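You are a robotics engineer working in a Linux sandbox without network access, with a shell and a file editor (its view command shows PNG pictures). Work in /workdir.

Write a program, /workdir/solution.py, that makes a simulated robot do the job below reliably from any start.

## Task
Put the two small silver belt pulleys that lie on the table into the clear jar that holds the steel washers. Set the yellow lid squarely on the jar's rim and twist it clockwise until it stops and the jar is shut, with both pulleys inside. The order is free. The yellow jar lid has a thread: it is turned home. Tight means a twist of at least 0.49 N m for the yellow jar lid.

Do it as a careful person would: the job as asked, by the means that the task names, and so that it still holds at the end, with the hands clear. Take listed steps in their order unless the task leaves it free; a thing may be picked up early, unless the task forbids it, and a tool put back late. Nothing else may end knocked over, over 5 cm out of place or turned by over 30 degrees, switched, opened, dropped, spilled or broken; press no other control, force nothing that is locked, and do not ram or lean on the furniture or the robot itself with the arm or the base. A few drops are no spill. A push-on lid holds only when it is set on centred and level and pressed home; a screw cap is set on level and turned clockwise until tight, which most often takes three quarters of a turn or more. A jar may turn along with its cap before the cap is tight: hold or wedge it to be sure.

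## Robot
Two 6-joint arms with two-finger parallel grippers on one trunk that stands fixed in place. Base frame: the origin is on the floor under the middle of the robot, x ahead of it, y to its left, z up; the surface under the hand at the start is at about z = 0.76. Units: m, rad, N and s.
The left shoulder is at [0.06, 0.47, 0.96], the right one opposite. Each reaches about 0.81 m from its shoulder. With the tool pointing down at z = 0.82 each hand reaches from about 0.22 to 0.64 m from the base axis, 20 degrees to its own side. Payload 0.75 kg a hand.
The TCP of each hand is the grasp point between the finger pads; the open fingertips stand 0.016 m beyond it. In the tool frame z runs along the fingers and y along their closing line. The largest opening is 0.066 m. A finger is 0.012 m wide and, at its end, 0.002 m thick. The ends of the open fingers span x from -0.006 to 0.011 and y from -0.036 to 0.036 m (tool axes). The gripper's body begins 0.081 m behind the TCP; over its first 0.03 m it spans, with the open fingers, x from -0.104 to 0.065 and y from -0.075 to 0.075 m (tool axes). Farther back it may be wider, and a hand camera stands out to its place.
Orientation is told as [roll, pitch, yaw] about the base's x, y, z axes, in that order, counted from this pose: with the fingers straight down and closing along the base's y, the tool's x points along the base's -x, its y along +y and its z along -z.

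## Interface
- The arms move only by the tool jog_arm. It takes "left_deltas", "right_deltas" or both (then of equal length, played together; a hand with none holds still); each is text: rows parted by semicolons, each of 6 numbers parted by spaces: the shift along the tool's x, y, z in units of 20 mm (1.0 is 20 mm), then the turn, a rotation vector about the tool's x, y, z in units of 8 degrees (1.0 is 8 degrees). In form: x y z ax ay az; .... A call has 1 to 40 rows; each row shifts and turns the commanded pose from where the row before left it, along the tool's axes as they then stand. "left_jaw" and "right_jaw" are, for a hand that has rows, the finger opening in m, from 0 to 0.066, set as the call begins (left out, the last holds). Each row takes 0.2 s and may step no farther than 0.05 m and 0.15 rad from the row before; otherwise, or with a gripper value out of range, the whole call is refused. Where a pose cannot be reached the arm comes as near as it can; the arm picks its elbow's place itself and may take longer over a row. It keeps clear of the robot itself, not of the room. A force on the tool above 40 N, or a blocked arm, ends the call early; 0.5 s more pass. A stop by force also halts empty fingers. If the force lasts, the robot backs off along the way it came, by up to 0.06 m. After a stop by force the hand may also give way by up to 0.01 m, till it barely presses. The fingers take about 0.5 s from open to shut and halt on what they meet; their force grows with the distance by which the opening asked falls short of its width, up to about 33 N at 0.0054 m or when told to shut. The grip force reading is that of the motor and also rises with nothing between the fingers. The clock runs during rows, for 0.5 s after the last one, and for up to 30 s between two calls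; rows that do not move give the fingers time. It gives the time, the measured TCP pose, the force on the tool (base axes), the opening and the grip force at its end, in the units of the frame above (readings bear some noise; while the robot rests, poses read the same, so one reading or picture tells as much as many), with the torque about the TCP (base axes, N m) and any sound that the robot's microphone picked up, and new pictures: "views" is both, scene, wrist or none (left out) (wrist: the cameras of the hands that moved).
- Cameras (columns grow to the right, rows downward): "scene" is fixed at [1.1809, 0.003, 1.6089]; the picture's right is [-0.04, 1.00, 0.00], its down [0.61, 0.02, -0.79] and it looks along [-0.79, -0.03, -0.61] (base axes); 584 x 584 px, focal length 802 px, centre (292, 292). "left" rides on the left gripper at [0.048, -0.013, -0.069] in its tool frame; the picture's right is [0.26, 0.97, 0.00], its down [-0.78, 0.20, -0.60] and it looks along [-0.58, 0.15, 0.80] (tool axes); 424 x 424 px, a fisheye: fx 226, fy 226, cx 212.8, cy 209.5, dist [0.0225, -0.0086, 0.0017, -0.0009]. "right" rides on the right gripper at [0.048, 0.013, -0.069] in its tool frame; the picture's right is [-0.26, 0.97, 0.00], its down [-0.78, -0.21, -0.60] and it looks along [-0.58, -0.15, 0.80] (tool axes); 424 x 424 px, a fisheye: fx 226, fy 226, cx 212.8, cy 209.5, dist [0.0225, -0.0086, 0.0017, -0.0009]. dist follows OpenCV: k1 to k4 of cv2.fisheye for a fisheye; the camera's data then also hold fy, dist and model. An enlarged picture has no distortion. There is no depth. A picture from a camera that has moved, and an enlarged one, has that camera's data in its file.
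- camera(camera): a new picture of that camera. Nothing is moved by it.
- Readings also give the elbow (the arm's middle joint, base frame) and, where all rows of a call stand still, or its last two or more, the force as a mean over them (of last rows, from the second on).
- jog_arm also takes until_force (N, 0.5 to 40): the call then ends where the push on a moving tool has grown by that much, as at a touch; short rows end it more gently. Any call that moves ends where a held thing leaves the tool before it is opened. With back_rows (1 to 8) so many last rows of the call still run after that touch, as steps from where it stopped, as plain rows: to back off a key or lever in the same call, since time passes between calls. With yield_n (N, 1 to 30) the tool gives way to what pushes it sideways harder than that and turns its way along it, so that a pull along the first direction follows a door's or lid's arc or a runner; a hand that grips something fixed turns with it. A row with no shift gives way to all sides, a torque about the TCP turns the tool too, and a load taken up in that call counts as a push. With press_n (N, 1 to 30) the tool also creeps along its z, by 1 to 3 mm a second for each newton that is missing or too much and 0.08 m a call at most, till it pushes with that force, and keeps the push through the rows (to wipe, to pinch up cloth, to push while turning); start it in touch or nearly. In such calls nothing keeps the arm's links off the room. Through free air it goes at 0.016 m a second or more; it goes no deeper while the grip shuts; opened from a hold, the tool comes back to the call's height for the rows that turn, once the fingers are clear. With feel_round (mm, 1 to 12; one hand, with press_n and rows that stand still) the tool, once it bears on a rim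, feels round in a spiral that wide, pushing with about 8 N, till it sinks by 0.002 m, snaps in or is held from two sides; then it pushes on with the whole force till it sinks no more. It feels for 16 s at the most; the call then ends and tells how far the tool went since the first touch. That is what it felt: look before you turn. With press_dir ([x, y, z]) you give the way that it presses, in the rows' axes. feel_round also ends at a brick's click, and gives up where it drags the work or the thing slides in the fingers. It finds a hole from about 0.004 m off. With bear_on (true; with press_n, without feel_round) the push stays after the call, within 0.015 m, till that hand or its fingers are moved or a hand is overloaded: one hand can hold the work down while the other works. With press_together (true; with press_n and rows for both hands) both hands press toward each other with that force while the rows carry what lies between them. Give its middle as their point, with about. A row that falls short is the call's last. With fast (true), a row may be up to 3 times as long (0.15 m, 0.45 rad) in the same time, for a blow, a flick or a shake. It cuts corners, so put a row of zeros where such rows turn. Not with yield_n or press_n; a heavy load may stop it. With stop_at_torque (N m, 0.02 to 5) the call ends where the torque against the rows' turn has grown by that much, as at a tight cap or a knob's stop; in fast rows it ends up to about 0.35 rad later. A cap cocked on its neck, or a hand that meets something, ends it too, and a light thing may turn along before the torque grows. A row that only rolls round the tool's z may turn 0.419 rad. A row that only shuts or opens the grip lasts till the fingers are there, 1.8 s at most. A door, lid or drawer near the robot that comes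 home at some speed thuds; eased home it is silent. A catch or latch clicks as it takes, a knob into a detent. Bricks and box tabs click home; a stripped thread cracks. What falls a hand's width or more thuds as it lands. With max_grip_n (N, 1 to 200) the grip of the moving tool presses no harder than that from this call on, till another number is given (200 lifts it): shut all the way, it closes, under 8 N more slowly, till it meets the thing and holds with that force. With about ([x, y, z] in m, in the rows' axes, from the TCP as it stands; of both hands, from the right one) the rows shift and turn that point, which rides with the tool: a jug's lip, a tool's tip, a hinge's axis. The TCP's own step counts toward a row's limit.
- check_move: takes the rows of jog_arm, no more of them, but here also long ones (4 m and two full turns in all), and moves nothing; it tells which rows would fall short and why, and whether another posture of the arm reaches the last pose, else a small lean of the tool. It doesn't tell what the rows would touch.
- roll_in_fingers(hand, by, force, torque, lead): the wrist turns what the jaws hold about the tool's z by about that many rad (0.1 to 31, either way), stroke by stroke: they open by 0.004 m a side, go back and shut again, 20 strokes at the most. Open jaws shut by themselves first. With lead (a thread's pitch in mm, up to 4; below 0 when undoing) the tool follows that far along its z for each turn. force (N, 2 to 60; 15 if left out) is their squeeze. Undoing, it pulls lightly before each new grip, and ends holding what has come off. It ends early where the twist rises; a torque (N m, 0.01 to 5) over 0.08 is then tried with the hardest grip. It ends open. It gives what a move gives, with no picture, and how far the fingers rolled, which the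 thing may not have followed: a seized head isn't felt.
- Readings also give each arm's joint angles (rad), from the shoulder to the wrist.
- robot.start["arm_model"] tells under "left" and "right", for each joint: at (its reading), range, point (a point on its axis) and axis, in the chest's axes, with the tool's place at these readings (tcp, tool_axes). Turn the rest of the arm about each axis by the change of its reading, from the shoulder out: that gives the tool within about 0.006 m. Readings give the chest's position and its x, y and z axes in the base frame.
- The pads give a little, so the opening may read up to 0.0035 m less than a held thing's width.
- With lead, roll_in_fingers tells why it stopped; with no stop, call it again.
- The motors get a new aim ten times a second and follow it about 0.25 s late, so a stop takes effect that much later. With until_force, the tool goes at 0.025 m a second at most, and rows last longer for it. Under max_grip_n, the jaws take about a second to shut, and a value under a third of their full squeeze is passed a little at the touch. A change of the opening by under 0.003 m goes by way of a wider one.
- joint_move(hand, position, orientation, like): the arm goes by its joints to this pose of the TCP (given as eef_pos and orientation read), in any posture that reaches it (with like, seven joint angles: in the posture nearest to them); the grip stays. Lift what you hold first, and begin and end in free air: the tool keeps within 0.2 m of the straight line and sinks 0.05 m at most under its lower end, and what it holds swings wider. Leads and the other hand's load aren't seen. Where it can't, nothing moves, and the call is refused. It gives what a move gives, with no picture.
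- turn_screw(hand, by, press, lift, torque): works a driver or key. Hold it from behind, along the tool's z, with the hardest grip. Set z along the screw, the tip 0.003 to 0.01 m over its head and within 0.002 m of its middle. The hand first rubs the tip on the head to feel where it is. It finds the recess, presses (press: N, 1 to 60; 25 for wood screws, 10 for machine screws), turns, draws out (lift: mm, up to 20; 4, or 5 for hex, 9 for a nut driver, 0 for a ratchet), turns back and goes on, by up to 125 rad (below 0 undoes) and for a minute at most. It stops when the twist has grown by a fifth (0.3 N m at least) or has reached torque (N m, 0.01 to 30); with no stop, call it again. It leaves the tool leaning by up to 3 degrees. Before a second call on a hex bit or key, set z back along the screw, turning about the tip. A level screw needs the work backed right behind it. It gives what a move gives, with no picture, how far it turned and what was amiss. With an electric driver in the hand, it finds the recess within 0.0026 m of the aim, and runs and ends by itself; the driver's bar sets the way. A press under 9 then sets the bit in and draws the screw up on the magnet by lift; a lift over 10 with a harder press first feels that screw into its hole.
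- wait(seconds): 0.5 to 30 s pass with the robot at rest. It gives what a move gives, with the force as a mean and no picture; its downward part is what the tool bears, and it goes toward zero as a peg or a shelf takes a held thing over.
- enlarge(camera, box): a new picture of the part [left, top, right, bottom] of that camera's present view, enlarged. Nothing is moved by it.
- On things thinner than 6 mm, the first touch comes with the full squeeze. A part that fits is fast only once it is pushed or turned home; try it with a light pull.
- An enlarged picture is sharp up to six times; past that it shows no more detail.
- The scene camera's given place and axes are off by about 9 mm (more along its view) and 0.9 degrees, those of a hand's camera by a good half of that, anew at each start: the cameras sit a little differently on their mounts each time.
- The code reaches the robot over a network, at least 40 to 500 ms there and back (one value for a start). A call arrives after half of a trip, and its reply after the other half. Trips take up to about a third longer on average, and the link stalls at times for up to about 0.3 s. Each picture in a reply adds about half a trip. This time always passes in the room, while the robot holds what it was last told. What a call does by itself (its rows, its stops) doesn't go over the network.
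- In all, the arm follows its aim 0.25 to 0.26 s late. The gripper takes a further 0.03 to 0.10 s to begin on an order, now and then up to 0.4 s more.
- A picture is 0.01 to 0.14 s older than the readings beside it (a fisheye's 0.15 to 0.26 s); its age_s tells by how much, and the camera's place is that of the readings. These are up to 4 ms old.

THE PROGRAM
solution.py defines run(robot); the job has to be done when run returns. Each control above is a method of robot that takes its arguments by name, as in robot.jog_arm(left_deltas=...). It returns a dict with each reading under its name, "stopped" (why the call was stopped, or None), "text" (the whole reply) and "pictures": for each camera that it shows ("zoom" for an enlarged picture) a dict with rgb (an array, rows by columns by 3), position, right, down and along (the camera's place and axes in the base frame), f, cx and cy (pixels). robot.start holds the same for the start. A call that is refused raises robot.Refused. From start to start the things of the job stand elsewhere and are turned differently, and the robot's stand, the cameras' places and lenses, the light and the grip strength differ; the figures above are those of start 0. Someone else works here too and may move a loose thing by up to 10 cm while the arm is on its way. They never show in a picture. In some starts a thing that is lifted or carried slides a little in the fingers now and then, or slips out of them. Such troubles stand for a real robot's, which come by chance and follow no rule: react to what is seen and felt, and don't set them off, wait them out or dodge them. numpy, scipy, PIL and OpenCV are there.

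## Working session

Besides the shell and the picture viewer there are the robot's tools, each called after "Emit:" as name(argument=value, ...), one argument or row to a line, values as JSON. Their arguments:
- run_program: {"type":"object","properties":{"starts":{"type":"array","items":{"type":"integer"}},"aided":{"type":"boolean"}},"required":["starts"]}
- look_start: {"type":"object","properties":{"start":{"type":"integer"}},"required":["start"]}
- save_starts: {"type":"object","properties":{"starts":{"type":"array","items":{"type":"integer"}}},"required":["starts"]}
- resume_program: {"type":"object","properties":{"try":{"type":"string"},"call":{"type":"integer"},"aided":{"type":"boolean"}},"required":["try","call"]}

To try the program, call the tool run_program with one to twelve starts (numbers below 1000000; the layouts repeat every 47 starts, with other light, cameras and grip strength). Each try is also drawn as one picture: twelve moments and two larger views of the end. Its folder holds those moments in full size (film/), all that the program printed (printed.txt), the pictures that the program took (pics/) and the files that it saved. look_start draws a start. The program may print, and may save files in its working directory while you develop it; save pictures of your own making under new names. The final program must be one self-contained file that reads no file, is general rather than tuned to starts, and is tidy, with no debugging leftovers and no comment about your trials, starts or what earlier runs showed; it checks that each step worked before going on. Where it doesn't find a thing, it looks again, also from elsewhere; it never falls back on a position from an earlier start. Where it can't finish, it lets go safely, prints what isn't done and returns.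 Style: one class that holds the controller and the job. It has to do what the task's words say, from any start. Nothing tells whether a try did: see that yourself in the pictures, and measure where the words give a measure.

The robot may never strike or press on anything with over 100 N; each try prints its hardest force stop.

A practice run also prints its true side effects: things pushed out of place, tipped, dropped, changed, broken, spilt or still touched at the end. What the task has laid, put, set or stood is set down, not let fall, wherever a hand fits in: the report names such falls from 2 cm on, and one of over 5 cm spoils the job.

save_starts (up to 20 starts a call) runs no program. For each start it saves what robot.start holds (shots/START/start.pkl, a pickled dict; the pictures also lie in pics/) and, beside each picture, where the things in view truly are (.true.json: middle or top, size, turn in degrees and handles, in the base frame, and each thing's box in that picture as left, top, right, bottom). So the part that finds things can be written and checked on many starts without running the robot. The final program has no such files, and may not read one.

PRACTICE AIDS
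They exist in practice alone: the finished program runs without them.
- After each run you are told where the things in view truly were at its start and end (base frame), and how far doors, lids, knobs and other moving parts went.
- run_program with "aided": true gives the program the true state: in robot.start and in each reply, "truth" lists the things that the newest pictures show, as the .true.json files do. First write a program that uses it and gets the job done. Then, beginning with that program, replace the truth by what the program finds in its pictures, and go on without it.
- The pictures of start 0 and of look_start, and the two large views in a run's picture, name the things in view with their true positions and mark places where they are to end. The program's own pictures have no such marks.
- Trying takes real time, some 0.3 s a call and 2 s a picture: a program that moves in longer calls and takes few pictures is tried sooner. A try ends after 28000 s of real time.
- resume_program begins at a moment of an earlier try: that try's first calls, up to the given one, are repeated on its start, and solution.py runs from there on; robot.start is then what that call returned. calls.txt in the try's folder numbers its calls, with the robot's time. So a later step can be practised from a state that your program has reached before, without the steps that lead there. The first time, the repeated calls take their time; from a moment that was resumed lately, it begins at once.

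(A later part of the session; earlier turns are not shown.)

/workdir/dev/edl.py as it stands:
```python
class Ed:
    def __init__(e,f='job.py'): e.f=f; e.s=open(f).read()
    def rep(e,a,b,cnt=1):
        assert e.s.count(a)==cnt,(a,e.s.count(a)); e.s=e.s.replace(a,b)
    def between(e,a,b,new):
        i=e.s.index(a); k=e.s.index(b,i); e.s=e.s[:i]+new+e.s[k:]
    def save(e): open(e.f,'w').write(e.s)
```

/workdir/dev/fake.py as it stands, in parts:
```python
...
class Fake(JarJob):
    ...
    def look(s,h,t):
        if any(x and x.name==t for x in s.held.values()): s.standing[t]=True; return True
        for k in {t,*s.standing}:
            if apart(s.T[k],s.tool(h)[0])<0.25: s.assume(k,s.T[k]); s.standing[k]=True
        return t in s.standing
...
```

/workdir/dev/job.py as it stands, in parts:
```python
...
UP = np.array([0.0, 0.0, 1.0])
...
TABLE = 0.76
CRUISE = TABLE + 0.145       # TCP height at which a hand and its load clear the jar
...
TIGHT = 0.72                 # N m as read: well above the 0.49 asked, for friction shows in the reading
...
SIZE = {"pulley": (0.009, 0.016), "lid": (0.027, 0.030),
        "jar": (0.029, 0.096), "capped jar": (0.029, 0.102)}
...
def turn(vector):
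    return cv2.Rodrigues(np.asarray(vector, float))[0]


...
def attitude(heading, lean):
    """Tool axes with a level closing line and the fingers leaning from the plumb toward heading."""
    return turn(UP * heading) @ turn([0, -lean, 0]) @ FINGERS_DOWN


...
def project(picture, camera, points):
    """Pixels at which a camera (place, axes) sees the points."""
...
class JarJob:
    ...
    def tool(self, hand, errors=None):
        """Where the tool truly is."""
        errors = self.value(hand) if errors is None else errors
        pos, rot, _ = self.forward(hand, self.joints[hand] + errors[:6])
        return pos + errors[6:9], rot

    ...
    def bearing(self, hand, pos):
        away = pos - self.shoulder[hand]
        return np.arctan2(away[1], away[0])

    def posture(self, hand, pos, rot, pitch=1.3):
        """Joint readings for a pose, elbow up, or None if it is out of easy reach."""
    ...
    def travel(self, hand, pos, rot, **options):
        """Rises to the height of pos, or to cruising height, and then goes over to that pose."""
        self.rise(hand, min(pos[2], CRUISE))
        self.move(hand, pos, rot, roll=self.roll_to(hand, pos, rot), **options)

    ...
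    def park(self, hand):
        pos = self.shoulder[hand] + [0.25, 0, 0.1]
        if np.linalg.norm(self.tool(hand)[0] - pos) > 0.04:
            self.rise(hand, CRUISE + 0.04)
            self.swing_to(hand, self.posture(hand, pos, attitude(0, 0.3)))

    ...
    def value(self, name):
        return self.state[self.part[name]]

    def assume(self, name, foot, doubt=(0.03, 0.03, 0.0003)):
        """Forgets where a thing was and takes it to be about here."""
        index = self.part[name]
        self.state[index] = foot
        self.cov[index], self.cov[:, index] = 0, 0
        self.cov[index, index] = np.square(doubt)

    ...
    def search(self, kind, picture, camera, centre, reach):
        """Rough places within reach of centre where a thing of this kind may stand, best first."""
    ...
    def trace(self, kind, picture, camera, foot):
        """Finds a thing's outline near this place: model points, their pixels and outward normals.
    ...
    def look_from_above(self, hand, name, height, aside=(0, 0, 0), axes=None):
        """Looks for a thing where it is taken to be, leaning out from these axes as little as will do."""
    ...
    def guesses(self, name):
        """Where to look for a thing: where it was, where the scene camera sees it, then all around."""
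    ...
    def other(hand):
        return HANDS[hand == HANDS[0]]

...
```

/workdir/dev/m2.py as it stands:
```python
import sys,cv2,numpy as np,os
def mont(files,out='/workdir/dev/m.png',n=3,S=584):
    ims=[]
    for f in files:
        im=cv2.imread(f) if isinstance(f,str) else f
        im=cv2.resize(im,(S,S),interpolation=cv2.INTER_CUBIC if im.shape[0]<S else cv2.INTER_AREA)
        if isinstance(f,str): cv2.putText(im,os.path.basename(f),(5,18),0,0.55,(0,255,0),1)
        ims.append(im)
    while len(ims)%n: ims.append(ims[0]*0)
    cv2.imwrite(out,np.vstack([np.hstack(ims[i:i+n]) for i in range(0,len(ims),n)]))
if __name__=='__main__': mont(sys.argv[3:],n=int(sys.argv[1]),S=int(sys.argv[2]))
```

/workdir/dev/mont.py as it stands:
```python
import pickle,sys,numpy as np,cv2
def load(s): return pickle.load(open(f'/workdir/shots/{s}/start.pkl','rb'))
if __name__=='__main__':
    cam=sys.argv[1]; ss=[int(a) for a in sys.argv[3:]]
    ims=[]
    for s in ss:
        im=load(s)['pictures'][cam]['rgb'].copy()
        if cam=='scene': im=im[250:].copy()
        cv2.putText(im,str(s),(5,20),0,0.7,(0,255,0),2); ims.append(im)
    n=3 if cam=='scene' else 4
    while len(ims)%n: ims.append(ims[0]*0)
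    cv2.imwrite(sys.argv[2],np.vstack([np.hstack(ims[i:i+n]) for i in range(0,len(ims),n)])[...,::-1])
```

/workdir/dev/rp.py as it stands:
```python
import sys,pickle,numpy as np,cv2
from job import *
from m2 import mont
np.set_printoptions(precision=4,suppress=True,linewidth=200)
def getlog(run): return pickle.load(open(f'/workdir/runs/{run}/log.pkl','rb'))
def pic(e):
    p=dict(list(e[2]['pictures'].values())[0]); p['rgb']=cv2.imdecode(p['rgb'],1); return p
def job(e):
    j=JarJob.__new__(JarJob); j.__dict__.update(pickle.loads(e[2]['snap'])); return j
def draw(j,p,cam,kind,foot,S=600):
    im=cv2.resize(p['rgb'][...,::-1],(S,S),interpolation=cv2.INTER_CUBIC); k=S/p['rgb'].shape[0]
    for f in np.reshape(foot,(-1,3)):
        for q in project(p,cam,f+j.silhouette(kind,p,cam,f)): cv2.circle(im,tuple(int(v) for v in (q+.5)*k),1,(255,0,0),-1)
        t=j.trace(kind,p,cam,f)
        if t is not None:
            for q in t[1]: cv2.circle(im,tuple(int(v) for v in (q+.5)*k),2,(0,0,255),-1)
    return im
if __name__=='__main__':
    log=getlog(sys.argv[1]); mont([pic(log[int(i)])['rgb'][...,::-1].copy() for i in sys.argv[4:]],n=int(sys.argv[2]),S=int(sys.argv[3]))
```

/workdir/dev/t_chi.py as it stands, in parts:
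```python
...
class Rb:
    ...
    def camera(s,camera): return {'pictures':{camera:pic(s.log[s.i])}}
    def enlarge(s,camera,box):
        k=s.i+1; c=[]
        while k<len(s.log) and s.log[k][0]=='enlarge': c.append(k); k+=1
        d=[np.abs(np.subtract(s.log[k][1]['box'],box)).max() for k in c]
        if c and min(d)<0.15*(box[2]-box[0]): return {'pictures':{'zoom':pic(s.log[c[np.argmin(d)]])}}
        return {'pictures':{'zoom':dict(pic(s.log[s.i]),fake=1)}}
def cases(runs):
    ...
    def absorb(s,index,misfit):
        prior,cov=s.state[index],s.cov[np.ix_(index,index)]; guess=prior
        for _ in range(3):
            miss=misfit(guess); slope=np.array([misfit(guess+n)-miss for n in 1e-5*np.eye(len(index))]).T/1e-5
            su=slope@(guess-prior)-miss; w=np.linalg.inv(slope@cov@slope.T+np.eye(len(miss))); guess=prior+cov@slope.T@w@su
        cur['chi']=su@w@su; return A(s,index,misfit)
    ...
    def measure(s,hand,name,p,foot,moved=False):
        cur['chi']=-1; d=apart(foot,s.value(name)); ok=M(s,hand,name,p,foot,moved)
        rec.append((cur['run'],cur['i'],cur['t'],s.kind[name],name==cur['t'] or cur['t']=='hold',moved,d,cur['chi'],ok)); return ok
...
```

```bash
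cd /workdir/dev; python3 - <<'E'
from edl import Ed
e=Ed()
e.between('    def measure(self','    def enlarge(self','''    def measure(self, hand, name, picture, foot, moved=False):
        """Refines the filter by a thing's outline in a hand's picture; moved lets it be anywhere.
        An outline that glare or shade has put somewhat out of shape counts for less."""
        kind = self.kind[name]
        traced = self.trace(kind, picture, self.camera(hand), foot)
        if traced is None:
            return False
        points, found, normal = traced
        spokes, ones = found - found.mean(0), np.ones(len(found))
        size = np.linalg.norm(spokes, axis=1).mean()
        basis = np.c_[ones, normal * size, normal * spokes, normal * spokes[:, ::-1]]
        shared = np.c_[0.4 * ones, normal * np.hypot(0.3, 0.00025 * size / SIZE[kind][0])]
        noise = np.diag(ones * (0.6 ** 2 + (0.012 * size) ** 2)) + shared @ shared.T

        def misfit(guess):
            pixels = project(picture, self.camera(hand, guess[:15]), guess[15:] + points)
            return whiten @ ((pixels - found) * normal).sum(1)

        before = self.state.copy(), self.cov.copy()
        if moved:
            self.assume(name, foot)
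        for slack in (0.025 if kind == "capped jar" else 0.002, 0.04):
            whiten = np.linalg.inv(np.linalg.cholesky(noise + slack ** 2 * basis[:, 1:] @ basis[:, 1:].T))
            whiten = np.linalg.qr(whiten @ basis)[0].T @ whiten
            if self.absorb(np.r_[self.part[hand], self.part[name]], misfit):
                return True
        self.state, self.cov = before
        return False

''')
e.between('    def look_from_above(self','    def guesses(self','''    def look_from_above(self, hand, name, height, aside, axes):
        """Looks for a thing where it is taken to be, leaning out from these axes as little as will do."""
        place = self.value(name)
        for lean in np.radians(range(0, 61, 5)):
            rot = turn(-lean * attitude(self.bearing(hand, place), 0)[:, 1]) @ axes
            pos = np.r_[(place + rot @ (aside - UP * (height - TABLE - 0.04)))[:2], height]
            if self.posture(hand, pos, rot) is not None:
                self.park(self.other(hand))
                self.travel(hand, pos, rot)
                return self.look(hand, name)
        return False

    def glance(self, hand, name, height, spin):
        """Looks down on a thing from above cruising height; spin takes the camera round to one side."""
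        axes = attitude(self.bearing(hand, self.value(name)) + spin, 0)
        return self.look_from_above(hand, name, CRUISE + height, (0.035 * abs(spin), -0.028 * spin, 0), axes)

''')
e.rep('if self.look_from_above(hand, name, CRUISE + 0.06):','if self.glance(hand, name, 0.06, self.detour):')
e.rep('''                aside = np.array([0.035 * abs(spin), -0.028 * spin, 0])
                axes = attitude(self.bearing(hand, self.value(name)) + spin, 0)
                if self.look_from_above(hand, name, CRUISE + height, aside, axes) and spin:
''','''                if self.glance(hand, name, height, spin) and spin:
''')
e.rep('if not self.look_from_above(hand, name, CRUISE + 0.02):','if not any(self.glance(hand, name, 0.02, spin) for spin in (0, -0.9, 0.9)):')
e.rep('''            options.append((abs(lean) + 0.15 * abs(spin) + 60 * max(0, 0.014 - gap), rot, places))''',
'''            options.append((abs(lean) + 0.15 * abs(spin - self.detour) + 60 * max(0, 0.014 - gap), rot, places))''')
e.rep('''        self.excess = 0.0 ''','''        self.detour = 0.0    # how far round a thing the hand goes when a step is tried again
        self.excess = 0.0 ''')
e.rep('''        for failures in range(5):
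            try:
                if failures:
''','''        for detour in (0, 0.5, -0.5, 1, -1):
            self.detour = detour
            try:
                if detour:
''')
e.rep('''        """Tries a step a few times, tidying up''','''        """Tries a step from several sides, tidying up''')
e.rep('TIGHT = 0.72 ','TIGHT = 0.78 ')
e.rep('''        """Turns the lid in small steps until both hands feel that it is tight."""
        twists = [0.0]
        while np.mean(twists[-2:]) < TIGHT:''','''        """Turns the lid in small steps until both hands feel that it is tight.
        Where the fingers keep slipping round, a somewhat smaller margin will do."""
        twists = [0.0]
        while np.mean(twists[-2:]) < TIGHT - 0.0022 * len(twists):''')
e.save()
E
python3 t_chi.py 023 022 | tail -62; python3 fake.py 0 err
```

```text
pulley  target 68 untraced 0 [ 7.  8. 11. 17. 26. 28.]
pulley  other 61 untraced 20 [  6.   8.  11.  12.  21. 117.]
lid  target 51 untraced 0 [ 2.  5.  7. 13. 20. 26.]
lid  other 68 untraced 0 [ 2.  4.  5.  7. 11. 28.]
lid hold target 23 untraced 0 [ 5.  7. 16. 43. 44. 44.]
jar  target 108 untraced 0 [11. 15. 21. 29. 36. 41.]
jar  other 57 untraced 20 [ 3.  4.  8. 14. 17. 22.]
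capped jar  target 64 untraced 0 [ 1.  3.  5.  8. 12. 13.]
capped jar hold target 14 untraced 1 [ 2.  4.  7.  8. 10. 11.]
023_start12 166 jar jar  38
023_start13 194 jar jar  41
023_start13 281 jar jar  36
023_start19 20 jar jar  31
023_start24 17 jar jar  32
023_start24 20 jar jar  29
023_start24 60 jar jar  32
023_start27 219 jar jar  36
023_start27 242 jar jar  36
023_start3 218 hold capped jar  -1
023_start46 203 jar jar  29
023_start6 127 hold lid  44
023_start6 166 hold lid  43
023_start6 206 hold lid  41
023_start6 244 hold lid  43
023_start6 283 hold lid  42
023_start8 49 jar jar  38
023_start8 157 jar jar  33
```

```bash
cd /workdir/dev; cat > t_hold.py <<'E'
from t_chi import *
runs=[os.path.basename(d) for a in sys.argv[1:] for d in sorted(glob.glob('/workdir/runs/'+a+'*'))]
for run,i,j,h,t in cases(runs):
    if t=='hold' and 'lid' not in j.done:
        p=j.robot.camera(h)['pictures'][h]; pos,rot=j.tool(h); a=rot.T@(j.value('lid')-pos); m0=j.value(h)[9:]*1000
        sd=np.sqrt(np.diag(j.cov))[j.part[h][9:]]*1000
        ok=j.measure(h,'lid',p,j.value('lid')); pos,rot=j.tool(h)
        print(run,i,h[0],ok,(a*1000).round(1),((rot.T@(j.value('lid')-pos)-a)*1000).round(1),m0.round(1),(j.value(h)[9:]*1000-m0).round(1),sd[:3].round(1))
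E
python3 t_hold.py 023
```

```text
023_start12 231 r True [ 1.3  0.  25.3] [0.3 0.1 4. ] [-0.1  0.5  0.1  8.4 -9.5 -6. ] [ 0.  -0.   0.  -0.1 -0.1 -0.1] [0.1 0.3 0.2]
023_start13 283 r True [ 6.1  0.  24.8] [ 1.4 -0.1 -2.3] [ 0.2 -2.2  0.7  0.1 -0.7  3.2] [-0.   0.  -0.   0.2  0.1  0.1] [0.1 0.3 0.2]
023_start19 131 l True [11.   0.  24.6] [-0.7  0.6 -0.7] [ 2.  -4.8  8.   4.7 -4.9 -1.8] [-0.  -0.   0.  -0.   0.1 -0. ] [0.1 0.2 0.2]
023_start24 165 l True [ 0.3 -0.  24.4] [ 0.1 -0.1 -0.4] [-5.4  3.9 -1.9  2.1  8.9  2. ] [-0. -0. -0. -0.  0. -0.] [0.1 0.2 0.2]
023_start27 244 r True [13.  -0.  23.4] [-0.   0.1 -0.1] [ 3.2 -0.   2.5 -5.9  3.4 -3. ] [ 0.  0.  0.  0. -0.  0.] [0.1 0.3 0.2]
023_start3 128 l True [ 2.7 -0.  25.6] [0.7 0.1 0.6] [ 0.5 -3.8  1.  -2.8 -8.5  2.2] [-0.  -0.   0.  -0.1  0.  -0.1] [0.1 0.2 0.2]
023_start35 117 r True [-0.   0.  24.5] [-0.6  0.4  1.6] [ 2.9  1.5 -1.8 -4.6 -3.7  0.7] [ 0.  -0.  -0.  -0.   0.  -0.1] [0.2 0.3 0.3]
023_start46 205 l True [12.7 -0.  21.4] [-0.2  0.2 -0.4] [-8.6 -1.2  7.5 -0.1  6.3 13.4] [ 0.   0.   0.   0.2 -0.4  0.2] [0.1 0.2 0.2]
023_start6 127 r True [-0.6  0.  23.5] [ 1.5 -0.3 -0.8] [ 3.1  2.8 -9.4 -0.1  4.4 -5.6] [-0.   0.  -0.   0.1  0.4  0.1] [0.2 0.3 0.3]
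023_start6 166 r True [ 1.1 -0.  25.1] [ 1.2 -0.4 -1. ] [ 3.1  2.8 -9.4 -0.2  4.2 -5.8] [-0.   0.  -0.   0.1  0.3  0.1] [0.2 0.3 0.3]
023_start6 206 r True [ 1.8 -0.  25.2] [ 1.  -0.4 -0.8] [ 3.2  2.8 -9.4 -0.3  3.9 -5.8] [-0.   0.  -0.   0.1  0.2  0.1] [0.2 0.3 0.3]
023_start6 244 r True [ 0.9  0.  25. ] [ 1.  -0.5 -0.9] [ 3.2  2.8 -9.4 -0.3  3.8 -5.8] [-0.   0.  -0.   0.1  0.3  0.1] [0.2 0.3 0.3]
023_start6 283 r True [ 2.1  0.  25.9] [ 1.4 -0.5  1.5] [ 3.2  2.8 -9.4 -0.4  3.5 -5.8] [-0.   0.  -0.   0.1  0.2  0.1] [0.2 0.3 0.3]
023_start8 159 l True [ 8.8  0.  23.6] [ 0.8  0.  -0.9] [ 0.2 -1.5  5.1  5.2 -5.3 -1.4] [-0.  -0.   0.  -0.2  0.  -0.1] [0.1 0.2 0.2]
```

```bash
cd /workdir/dev; cat job.py wrap.py > ../solution.py; cp job.py job_024.py
```

```text
(no output)
```

Emit:
run_program(
  starts=[100,101,102,103,104,105,106,107,108,109,110,111],
)

```text
start 100: the program ran to its end; ended at 281 s after 216 calls; force stops 0; side effects: none; picture: runs/024_start100/film.png
truly, at the start (base frame, m): belt pulley middle [0.501, 0.19, 0.768], turned 95.0 degrees; washer jar middle [0.34, 0.004, 0.808], turned -134.0 degrees; belt pulley middle [0.433, 0.04, 0.768], turned -84.0 degrees; steel washer middle [0.339, 0.003, 0.774], turned -74.0 degrees; steel washer middle [0.34, 0.004, 0.771], turned -94.0 degrees; yellow jar lid middle [0.46, -0.17, 0.775], turned -90.0 degrees; steel washer middle [0.339, 0.003, 0.768], turned -114.0 degrees; steel washer middle [0.34, 0.004, 0.765], turned -134.0 degrees; yellow sticky flag middle [0.635, 0.148, 0.777], turned 85.0 degrees; eraser middle [0.6, -0.32, 0.766], turned -110.0 degrees; yellow sticky flag middle [0.699, 0.131, 0.779], turned 178.0 degrees
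truly, at the end (base frame, m): belt pulley middle [0.349, -0.007, 0.784], turned 43.0 degrees; washer jar middle [0.338, 0.004, 0.808], turned -133.0 degrees; belt pulley middle [0.332, 0.014, 0.784], turned 56.0 degrees; marker pen middle [0.61, -0.45, 0.769], turned -78.0 degrees; eraser middle [0.6, -0.32, 0.766], turned -110.0 degrees; sponge middle [0.62, -0.62, 0.776]
truly, parts that move: self test button slides from 0 (shut) to 2 (open) mm: -0 at the start, -0 to -0 on the way, -0 at the end; home button slides from 0 (shut) to 2 (open) mm: -0 at the start, -0 to -0 on the way, -0 at the end; cardboard box lid turns from 0 (shut) to 150 (open) degrees: -0 at the start, -0 to -0 on the way, -0 at the end; control box power switch turns from -9 (shut) to 9 (open) degrees: 9 at the start, 9 to 9 on the way, 9 at the end
Done: both pulleys are in the jar and its lid is tight.

start 101: the program ran to its end; ended at 290 s after 206 calls; force stops 0; side effects: none; picture: runs/024_start101/film.png
truly, at the start (base frame, m): belt pulley middle [0.557, -0.516, 0.768], turned 76.0 degrees; washer jar middle [0.519, -0.648, 0.808], turned -136.0 degrees; belt pulley middle [0.633, -0.486, 0.768], turned -123.0 degrees
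truly, at the end (base frame, m): belt pulley middle [0.525, -0.662, 0.791], turned 46.0 degrees; washer jar middle [0.52, -0.65, 0.808], turned -138.0 degrees; belt pulley middle [0.518, -0.649, 0.783], turned -149.0 degrees; yellow jar lid middle [0.52, -0.65, 0.845], turned -36.0 degrees; steel washer middle [0.518, -0.649, 0.774], turned -79.0 degrees; steel washer middle [0.519, -0.649, 0.771], turned -99.0 degrees; steel washer middle [0.518, -0.65, 0.768], turned -119.0 degrees; steel washer middle [0.519, -0.65, 0.765], turned -138.0 degrees
truly, parts that move: cardboard box lid turns from 0 (shut) to 150 (open) degrees: -0 at the start, -0 to -0 on the way, -0 at the end; control box power switch turns from -9 (shut) to 9 (open) degrees: 9 at the start, 9 to 9 on the way, 9 at the end
Done: both pulleys are in the jar and its lid is tight.

start 102: the program ran to its end; ended at 281 s after 279 calls; force stops 0; side effects: none; picture: runs/024_start102/film.png
truly, at the start (base frame, m): belt pulley middle [0.471, 0.725, 0.768], turned 25.0 degrees; washer jar middle [0.657, 0.515, 0.808], turned -49.0 degrees; belt pulley middle [0.397, 0.692, 0.768], turned -86.0 degrees; steel washer middle [0.658, 0.515, 0.774], turned 11.0 degrees; steel washer middle [0.657, 0.515, 0.771], turned -9.0 degrees; steel washer middle [0.658, 0.515, 0.768], turned -29.0 degrees; steel washer middle [0.657, 0.515, 0.765], turned -49.0 degrees; yellow jar lid middle [0.693, 0.453, 0.775], turned -45.0 degrees
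truly, at the end (base frame, m): belt pulley middle [0.66, 0.505, 0.784], turned -30.0 degrees; washer jar middle [0.657, 0.516, 0.808], turned -46.0 degrees; belt pulley middle [0.664, 0.527, 0.784], turned 163.0 degrees; yellow jar lid middle [0.657, 0.516, 0.845], turned 61.0 degrees; steel washer middle [0.658, 0.515, 0.774], turned 14.0 degrees; steel washer middle [0.657, 0.516, 0.771], turned -6.0 degrees
truly, parts that move: cardboard box lid turns from 0 (shut) to 150 (open) degrees: -0 at the start, -0 to -0 on the way, -0 at the end; control box power switch turns from -9 (shut) to 9 (open) degrees: 9 at the start, 9 to 9 on the way, 9 at the end
Done: both pulleys are in the jar and its lid is tight.

start 103: the program ran to its end; ended at 239 s after 232 calls; force stops 0; side effects: none; picture: runs/024_start103/film.png
truly, at the start (base frame, m): belt pulley middle [0.379, 0.04, 0.768], turned -38.0 degrees; washer jar middle [0.357, -0.087, 0.808], turned -6.0 degrees; belt pulley middle [0.434, 0.06, 0.768], turned -81.0 degrees; yellow jar lid middle [0.41, -0.17, 0.775], turned -90.0 degrees; steel washer middle [0.358, -0.087, 0.774], turned 54.0 degrees; steel washer middle [0.357, -0.087, 0.771], turned 34.0 degrees; steel washer middle [0.358, -0.087, 0.768], turned 14.0 degrees; steel washer middle [0.357, -0.087, 0.765], turned -6.0 degrees; yellow sticky flag middle [0.585, 0.148, 0.777], turned 85.0 degrees; eraser middle [0.55, -0.32, 0.766], turned -110.0 degrees; yellow sticky flag middle [0.649, 0.131, 0.779], turned 178.0 degrees; yellow sticky flag middle [0.624, -0.118, 0.76], turned 138.0 degrees; black board middle [0.684, 0.124, 0.768], turned -92.0 degrees
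truly, at the end (base frame, m): belt pulley middle [0.369, -0.088, 0.784], turned 126.0 degrees; washer jar middle [0.359, -0.087, 0.808], turned -8.0 degrees; belt pulley middle [0.344, -0.087, 0.784], turned -41.0 degrees; marker pen middle [0.56, -0.45, 0.769], turned -78.0 degrees; eraser middle [0.55, -0.32, 0.766], turned -110.0 degrees; sponge middle [0.57, -0.62, 0.776]; yellow jar lid middle [0.359, -0.087, 0.845], turned 8.0 degrees
truly, parts that move: cardboard box lid turns from 0 (shut) to 150 (open) degrees: -0 at the start, -0 to -0 on the way, -0 at the end
Done: both pulleys are in the jar and its lid is tight.

start 104: the program ran to its end; ended at 312 s after 328 calls; force stops 0; side effects: none; picture: runs/024_start104/film.png
truly, at the start (base frame, m): belt pulley middle [0.333, 0.145, 0.768], turned -176.0 degrees; washer jar middle [0.327, -0.044, 0.808], turned 92.0 degrees; belt pulley middle [0.355, 0.182, 0.768], turned -84.0 degrees; yellow jar lid middle [0.41, -0.17, 0.775], turned -90.0 degrees; steel washer middle [0.327, -0.043, 0.774], turned 152.0 degrees; steel washer middle [0.327, -0.044, 0.771], turned 132.0 degrees; steel washer middle [0.327, -0.043, 0.768], turned 112.0 degrees; steel washer middle [0.327, -0.044, 0.765], turned 92.0 degrees; eraser middle [0.55, -0.32, 0.766], turned -110.0 degrees; yellow sticky flag middle [0.585, 0.148, 0.777], turned 85.0 degrees
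truly, at the end (base frame, m): belt pulley middle [0.322, -0.031, 0.784], turned -141.0 degrees; washer jar middle [0.331, -0.044, 0.808], turned 91.0 degrees; belt pulley middle [0.335, -0.046, 0.783], turned -120.0 degrees; marker pen middle [0.56, -0.45, 0.769], turned -78.0 degrees; eraser middle [0.55, -0.32, 0.766], turned -110.0 degrees; sponge middle [0.57, -0.62, 0.776]
truly, parts that move: cardboard box lid turns from 0 (shut) to 150 (open) degrees: -0 at the start, -0 to -0 on the way, -0 at the end; control box power switch turns from -9 (shut) to 9 (open) degrees: 9 at the start, 9 to 9 on the way, 9 at the end
Trouble: the first pulley has moved
Done: both pulleys are in the jar and its lid is tight.

start 105: the program ran to its end; ended at 282 s after 214 calls; force stops 0; side effects: none; picture: runs/024_start105/film.png
truly, at the start (base frame, m): belt pulley middle [0.346, 0.765, 0.768], turned -106.0 degrees; washer jar middle [0.481, 0.725, 0.808], turned 2.0 degrees; belt pulley middle [0.513, 0.601, 0.768], turned 111.0 degrees; yellow jar lid middle [0.622, 0.523, 0.775], turned -45.0 degrees; steel washer middle [0.482, 0.726, 0.774], turned 62.0 degrees; steel washer middle [0.481, 0.725, 0.771], turned 42.0 degrees; steel washer middle [0.482, 0.726, 0.768], turned 22.0 degrees
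truly, at the end (base frame, m): belt pulley middle [0.481, 0.727, 0.8], turned -122.0 degrees; washer jar middle [0.481, 0.726, 0.808], turned 4.0 degrees; belt pulley middle [0.481, 0.726, 0.784], turned 128.0 degrees; yellow jar lid middle [0.481, 0.726, 0.845], turned 57.0 degrees; steel washer middle [0.483, 0.727, 0.774], turned 64.0 degrees; steel washer middle [0.483, 0.727, 0.768], turned 24.0 degrees
truly, parts that move: cardboard box lid turns from 0 (shut) to 150 (open) degrees: -0 at the start, -0 to -0 on the way, -0 at the end; control box power switch turns from -9 (shut) to 9 (open) degrees: 9 at the start, 9 to 9 on the way, 9 at the end
Done: both pulleys are in the jar and its lid is tight.

start 106: the program ran to its end; ended at 464 s after 339 calls; force stops 0; side effects: none; picture: runs/024_start106/film.png
truly, at the start (base frame, m): belt pulley middle [0.541, 0.188, 0.768], turned 104.0 degrees; washer jar middle [0.475, -0.084, 0.808], turned 110.0 degrees; belt pulley middle [0.358, 0.172, 0.768], turned -15.0 degrees; yellow jar lid middle [0.46, -0.17, 0.775], turned -90.0 degrees; steel washer middle [0.475, -0.083, 0.774], turned 170.0 degrees; steel washer middle [0.475, -0.084, 0.771], turned 150.0 degrees; steel washer middle [0.475, -0.083, 0.768], turned 130.0 degrees; steel washer middle [0.475, -0.084, 0.765], turned 110.0 degrees; eraser middle [0.6, -0.32, 0.766], turned -110.0 degrees; yellow sticky flag middle [0.635, 0.148, 0.777], turned 85.0 degrees; yellow sticky flag middle [0.674, -0.118, 0.76], turned 138.0 degrees; yellow sticky flag middle [0.699, 0.131, 0.779], turned 178.0 degrees; marker pen middle [0.61, -0.45, 0.769], turned -78.0 degrees
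truly, at the end (base frame, m): belt pulley middle [0.464, -0.091, 0.784], turned -94.0 degrees; washer jar middle [0.476, -0.085, 0.808], turned 112.0 degrees; belt pulley middle [0.481, -0.072, 0.784], turned -26.0 degrees; marker pen middle [0.61, -0.45, 0.769], turned -78.0 degrees; eraser middle [0.6, -0.32, 0.766], turned -110.0 degrees; sponge middle [0.62, -0.62, 0.776]
truly, parts that move: cardboard box lid turns from 0 (shut) to 150 (open) degrees: -0 at the start, -0 to -0 on the way, -0 at the end
Done: both pulleys are in the jar and its lid is tight.

start 107: the program ran to its end; ended at 302 s after 286 calls; force stops 0; side effects: none; picture: runs/024_start107/film.png
truly, at the start (base frame, m): belt pulley middle [0.42, 0.168, 0.768], turned -145.0 degrees; washer jar middle [0.395, 0.04, 0.808], turned 78.0 degrees; belt pulley middle [0.307, 0.133, 0.768], turned 17.0 degrees; yellow jar lid middle [0.46, -0.12, 0.775], turned -90.0 degrees; steel washer middle [0.395, 0.041, 0.774], turned 138.0 degrees; steel washer middle [0.395, 0.04, 0.771], turned 118.0 degrees; steel washer middle [0.395, 0.041, 0.768], turned 98.0 degrees; steel washer middle [0.395, 0.04, 0.765], turned 78.0 degrees; eraser middle [0.6, -0.27, 0.766], turned -110.0 degrees; yellow sticky flag middle [0.635, 0.198, 0.777], turned 85.0 degrees; yellow sticky flag middle [0.674, -0.068, 0.76], turned 138.0 degrees
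truly, at the end (base frame, m): belt pulley middle [0.386, 0.043, 0.784], turned -167.0 degrees; washer jar middle [0.387, 0.046, 0.808], turned 78.0 degrees; belt pulley middle [0.388, 0.061, 0.784], turned -9.0 degrees; marker pen middle [0.61, -0.4, 0.769], turned -78.0 degrees; sponge middle [0.62, -0.57, 0.776]
truly, parts that move: cardboard box lid turns from 0 (shut) to 150 (open) degrees: -0 at the start, -0 to -0 on the way, -0 at the end
Done: both pulleys are in the jar and its lid is tight.

start 108: the program ran to its end; ended at 400 s after 363 calls; force stops 0; side effects: none; picture: runs/024_start108/film.png
truly, at the start (base frame, m): belt pulley middle [0.455, 0.709, 0.768], turned -102.0 degrees; washer jar middle [0.608, 0.4, 0.808], turned 110.0 degrees; belt pulley middle [0.566, 0.453, 0.768], turned 44.0 degrees
truly, at the end (base frame, m): belt pulley middle [0.62, 0.398, 0.784], turned 177.0 degrees; washer jar middle [0.606, 0.399, 0.808], turned 116.0 degrees; belt pulley middle [0.603, 0.398, 0.784], turned 64.0 degrees; yellow jar lid middle [0.606, 0.399, 0.845], turned 61.0 degrees; steel washer middle [0.607, 0.4, 0.774], turned 175.0 degrees; steel washer middle [0.608, 0.399, 0.771], turned 155.0 degrees; steel washer middle [0.607, 0.4, 0.768], turned 135.0 degrees; steel washer middle [0.608, 0.399, 0.765], turned 115.0 degrees
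truly, parts that move: cardboard box lid turns from 0 (shut) to 150 (open) degrees: -0 at the start, -0 to -0 on the way, -0 at the end; control box power switch turns from -9 (shut) to 9 (open) degrees: 9 at the start, 9 to 9 on the way, 9 at the end
Trouble: lost sight of the jar
Trouble: the fingers can't get down round the lid
Done: both pulleys are in the jar and its lid is tight.

start 109: the program ran to its end; ended at 248 s after 227 calls; force stops 0; side effects: none; picture: runs/024_start109/film.png
truly, at the start (base frame, m): belt pulley middle [0.463, 0.104, 0.768], turned -53.0 degrees; washer jar middle [0.389, -0.082, 0.808], turned 95.0 degrees; belt pulley middle [0.378, 0.026, 0.768], turned -16.0 degrees; yellow jar lid middle [0.41, -0.17, 0.775], turned -90.0 degrees; steel washer middle [0.389, -0.081, 0.774], turned 155.0 degrees; steel washer middle [0.389, -0.082, 0.771], turned 135.0 degrees; steel washer middle [0.389, -0.081, 0.768], turned 115.0 degrees; steel washer middle [0.389, -0.082, 0.765], turned 95.0 degrees; yellow sticky flag middle [0.585, 0.148, 0.777], turned 85.0 degrees; yellow sticky flag middle [0.649, 0.131, 0.779], turned 178.0 degrees; eraser middle [0.55, -0.32, 0.766], turned -110.0 degrees; black board middle [0.684, 0.124, 0.768], turned -92.0 degrees; yellow sticky flag middle [0.624, -0.118, 0.76], turned 138.0 degrees
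truly, at the end (base frame, m): belt pulley middle [0.39, -0.077, 0.783], turned -72.0 degrees; washer jar middle [0.391, -0.081, 0.808], turned 94.0 degrees; belt pulley middle [0.394, -0.096, 0.784], turned 72.0 degrees; marker pen middle [0.56, -0.45, 0.769], turned -78.0 degrees; eraser middle [0.55, -0.32, 0.766], turned -110.0 degrees; sponge middle [0.57, -0.62, 0.776]; yellow jar lid middle [0.391, -0.081, 0.845], turned 10.0 degrees
truly, parts that move: cardboard box lid turns from 0 (shut) to 150 (open) degrees: -0 at the start, -0 to -0 on the way, -0 at the end; control box power switch turns from -9 (shut) to 9 (open) degrees: 9 at the start, 9 to 9 on the way, 9 at the end
Done: both pulleys are in the jar and its lid is tight.

start 110: the program ran to its end; ended at 244 s after 225 calls; force stops 0; side effects: none; picture: runs/024_start110/film.png
truly, at the start (base frame, m): belt pulley middle [0.453, 0.05, 0.768], turned -133.0 degrees; washer jar middle [0.38, 0.042, 0.808], turned -40.0 degrees; belt pulley middle [0.473, 0.164, 0.768], turned 86.0 degrees; steel washer middle [0.381, 0.041, 0.774], turned 20.0 degrees; steel washer middle [0.38, 0.042, 0.771], turned 0.0 degrees; steel washer middle [0.381, 0.041, 0.768], turned -20.0 degrees; steel washer middle [0.38, 0.042, 0.765], turned -40.0 degrees; yellow jar lid middle [0.51, -0.17, 0.775], turned -90.0 degrees
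truly, at the end (base frame, m): belt pulley middle [0.384, 0.038, 0.784], turned -149.0 degrees; washer jar middle [0.38, 0.04, 0.808], turned -43.0 degrees; belt pulley middle [0.365, 0.043, 0.784], turned 86.0 degrees
truly, parts that move: cardboard box lid turns from 0 (shut) to 150 (open) degrees: -0 at the start, -0 to -0 on the way, -0 at the end
Done: both pulleys are in the jar and its lid is tight.

start 111: the program ran to its end; ended at 273 s after 279 calls; force stops 0; side effects: none; picture: runs/024_start111/film.png
truly, at the start (base frame, m): belt pulley middle [0.469, 0.141, 0.768], turned 150.0 degrees; washer jar middle [0.442, -0.02, 0.808], turned 45.0 degrees; belt pulley middle [0.296, -0.068, 0.768], turned -114.0 degrees; yellow jar lid middle [0.41, -0.17, 0.775], turned -90.0 degrees; steel washer middle [0.443, -0.019, 0.774], turned 105.0 degrees; steel washer middle [0.442, -0.02, 0.771], turned 85.0 degrees; steel washer middle [0.443, -0.019, 0.768], turned 65.0 degrees; steel washer middle [0.442, -0.02, 0.765], turned 45.0 degrees; yellow sticky flag middle [0.585, 0.148, 0.777], turned 85.0 degrees; eraser middle [0.55, -0.32, 0.766], turned -110.0 degrees
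truly, at the end (base frame, m): belt pulley middle [0.439, -0.038, 0.784], turned -110.0 degrees; washer jar middle [0.443, -0.022, 0.808], turned 44.0 degrees; belt pulley middle [0.447, -0.017, 0.784], turned -139.0 degrees; marker pen middle [0.56, -0.45, 0.769], turned -78.0 degrees; eraser middle [0.55, -0.32, 0.766], turned -110.0 degrees; sponge middle [0.57, -0.62, 0.776]
truly, parts that move: cardboard box lid turns from 0 (shut) to 150 (open) degrees: -0 at the start, -0 to -0 on the way, -0 at the end; self test button slides from 0 (shut) to 2 (open) mm: -0 at the start, -0 to -0 on the way, -0 at the end; control box power switch turns from -9 (shut) to 9 (open) degrees: 9 at the start, 9 to 9 on the way, 9 at the end
Done: both pulleys are in the jar and its lid is tight.
```

```bash
cd /workdir/runs; ls 024_start100 024_start100/film; ls 024_start100/pics | tail -4; for s in 108; do echo == $s; grep -B7 "!!" 024_start$s/trace.txt | grep -v "^--" | awk '!(/!!/ && p){print} {p=/!!/}' | cut -c1-170; done; cd ../dev; cat > ends.py <<'E'
import sys,glob,cv2,numpy as np
from m2 import mont
ims=[]
for d in sorted(glob.glob('/workdir/runs/'+sys.argv[1]+'*')):
    f=sorted(glob.glob(d+'/pics/*.png'))[-1]; im=cv2.resize(cv2.imread(f),(400,400)); cv2.putText(im,d.split('start')[-1],(5,30),0,1,(0,0,255),2); ims.append(im)
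mont(ims,n=6,S=250)
E
python3 ends.py 024; cat > st.py <<'E'
import sys,glob,re
for d in sorted(glob.glob('/workdir/runs/'+sys.argv[1]+'*')):
    L=open(d+'/trace.txt').read().split('\n'); o=[]; ctx=''
    for i,l in enumerate(L):
        m=re.search(r'> (\w+)',l)
        if m and m[1] not in('lower','let_go'): ctx=m[1]
        if '= lower' in l: o.append('%s%.0f'%({'take':'t','set_down':'s','check_hold':'C'}.get(ctx,ctx),1000*float(l.split()[-1])))
        if '> wring' in l:
            k=i+1
            while ' nd ' in L[k]: k+=1
            m=re.search(r'T\[.*, (.*)\] o\S+ (.*)',L[k-2]); o.append('W%d(%s %s)'%(k-i-1,m[1],m[2]) if m else 'W?')
    F=max(sum(float(x)**2 for x in m.split(','))**.5 for l in L for m in re.findall(r'F\[(.*?)\]',l))
    print(d.split('start')[-1],' '.join(o),'Fmax %.0f'%F)
E
python3 st.py 024
```

```text
024_start100:
calls.txt
film
film.png
log.pkl
pics
printed.txt
solution.py
trace.txt

024_start100/film:
00_0s.png
01_20s.png
02_39s.png
03_58s.png
04_77s.png
05_94s.png
06_125s.png
07_151s.png
08_178s.png
09_212s.png
10_249s.png
11_281s.png
245_left.json
245_left.png
246_zoom.json
246_zoom.png
== 108
133 133.9    nd l [-0.4  0.2  6.4] lag -5.6 [0.6911 0.4523 0.7931] z[28.4 -0.2] F[-0.5, 0.1, 4.7] T[0.0, 0.44, 0.03] o0.0662 0.0
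134 134.7    nd l [ 0.7 -0.9  3.6] lag -4.5 [0.6922 0.4512 0.7903] z[28.7 -0.6] F[3.1, -1.4, 3.8] T[0.04, 0.42, 0.0] o0.0662 0.02
135 135.6    nd l [0.6 0.6 0.6] lag -3.7 [0.6921 0.4527 0.7873] z[28.7 -0.2] F[4.5, 0.7, 4.8] T[-0.05, 0.43, 0.03] o0.0662 -0.01
      = lower 0.0005988748168633817
       [0.6927 0.4529 0.7868] z[29.1 -0.2] F[-4.5, 1.5, 5.1] T[0.02, -0.07, -0.05] o0.0519
137 139.9    mv l err [-0.1 -2.2  0.1] [0.6926 0.4507 0.9051] z[29.1 -0.7] F[-2.6, -0.2, -8.0] T[0.08, -0.38, 0.0] o0.0519
138 141.0    mv l err [-0.1  0.5  0.8] [0.67   0.4495 0.9058] z[28.7 -0.1] F[25.9, -1.0, -1.1] T[-0.1, 0.43, -0.01] o0.0519
139 141.0 !! cap RuntimeError('lost sight of the jar')
193 200.4    see l lid zoom  True [0.6958 0.4528 0.7599] rel [-0.3 -0.5  0. ]
193 200.4 > lower left [0.6931 0.4513 0.7866]
194 201.7    nd l [-2.9 -0.1 21.9] lag -9.5 [0.6903 0.4513 0.8085] z[24.3 13.7] F[-12.9, 1.1, 3.6] T[0.0, 0.3, 0.14] o0.0656 0.01
195 202.6    nd l [ 0.5 -0.7 22. ] lag -6.2 [0.6937 0.4507 0.8086] z[25.2 13.6] F[1.1, -0.7, 5.7] T[0.04, 0.36, 0.16] o0.0656 0.01
196 203.4    nd l [ 0.5 -0.6 19.6] lag -4.6 [0.6936 0.4508 0.8062] z[25.4 13.5] F[7.3, -1.5, 5.5] T[0.01, 0.38, 0.22] o0.0656 0.0
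197 204.3    nd l  lag -10.1 [0.6934 0.4507 0.8056] z[25.3 13.6] F[2.0, -0.1, 1.7] T[-0.1, -0.34, -0.18] o0.0656 -0.03
      = lower 0.019615148071677524
197 204.3 !! take RuntimeError("the fingers can't get down round the lid")
100 t-0 t0 t0 t-1 t-1 C-1 C13 t0 W11(0.97 -0.8) s17 Fmax 29
101 t-0 t-1 t0 t-2 t0 C-0 C12 t0 W9(0.89 -0.78) s17 Fmax 27
102 t0 t-1 t-1 t-1 t0 s21 t-1 C-0 C19 t-0 W21(0.77 -0.73) s16 t-0 s19 Fmax 27
103 t-1 t-0 t-1 t-2 t-1 C-1 C12 t-1 W18(0.84 -0.69) s17 Fmax 27
104 t-0 t-2 t-0 t-2 t0 C-0 C14 t-0 W10(0.86 -0.72) s17 Fmax 26
105 t0 t-0 t0 t-0 t-2 C-0 C12 t0 W18(0.87 -0.75) s18 Fmax 30
106 t0 s18 t-1 t1 t-1 s19 t-1 t-2 t-0 s20 t0 C0 C11 t1 W12(0.95 -0.75) s17 t-1 s19 Fmax 29
107 t0 t1 t1 t1 t0 s20 t-0 C0 C13 t1 W13(0.89 -0.76) s17 Fmax 29
108 t-1 t-0 t0 t-0 t-4 s20 t1 s20 t0 s19 t20 t-3 C0 C13 t-0 W27(0.85 -0.69) s17 t0 s19 Fmax 28
109 t0 t-0 t-1 t-1 t1 C1 C16 t0 W15(0.91 -0.74) s17 Fmax 26
110 t-1 t-0 t-0 t-1 t-0 C0 C14 t-0 W20(0.77 -0.74) s17 Fmax 28
111 t-2 t-2 t-2 t-2 t-3 s20 t1 C-1 C12 t-0 W19(0.79 -0.8) s17 t-0 s36 Fmax 31
```

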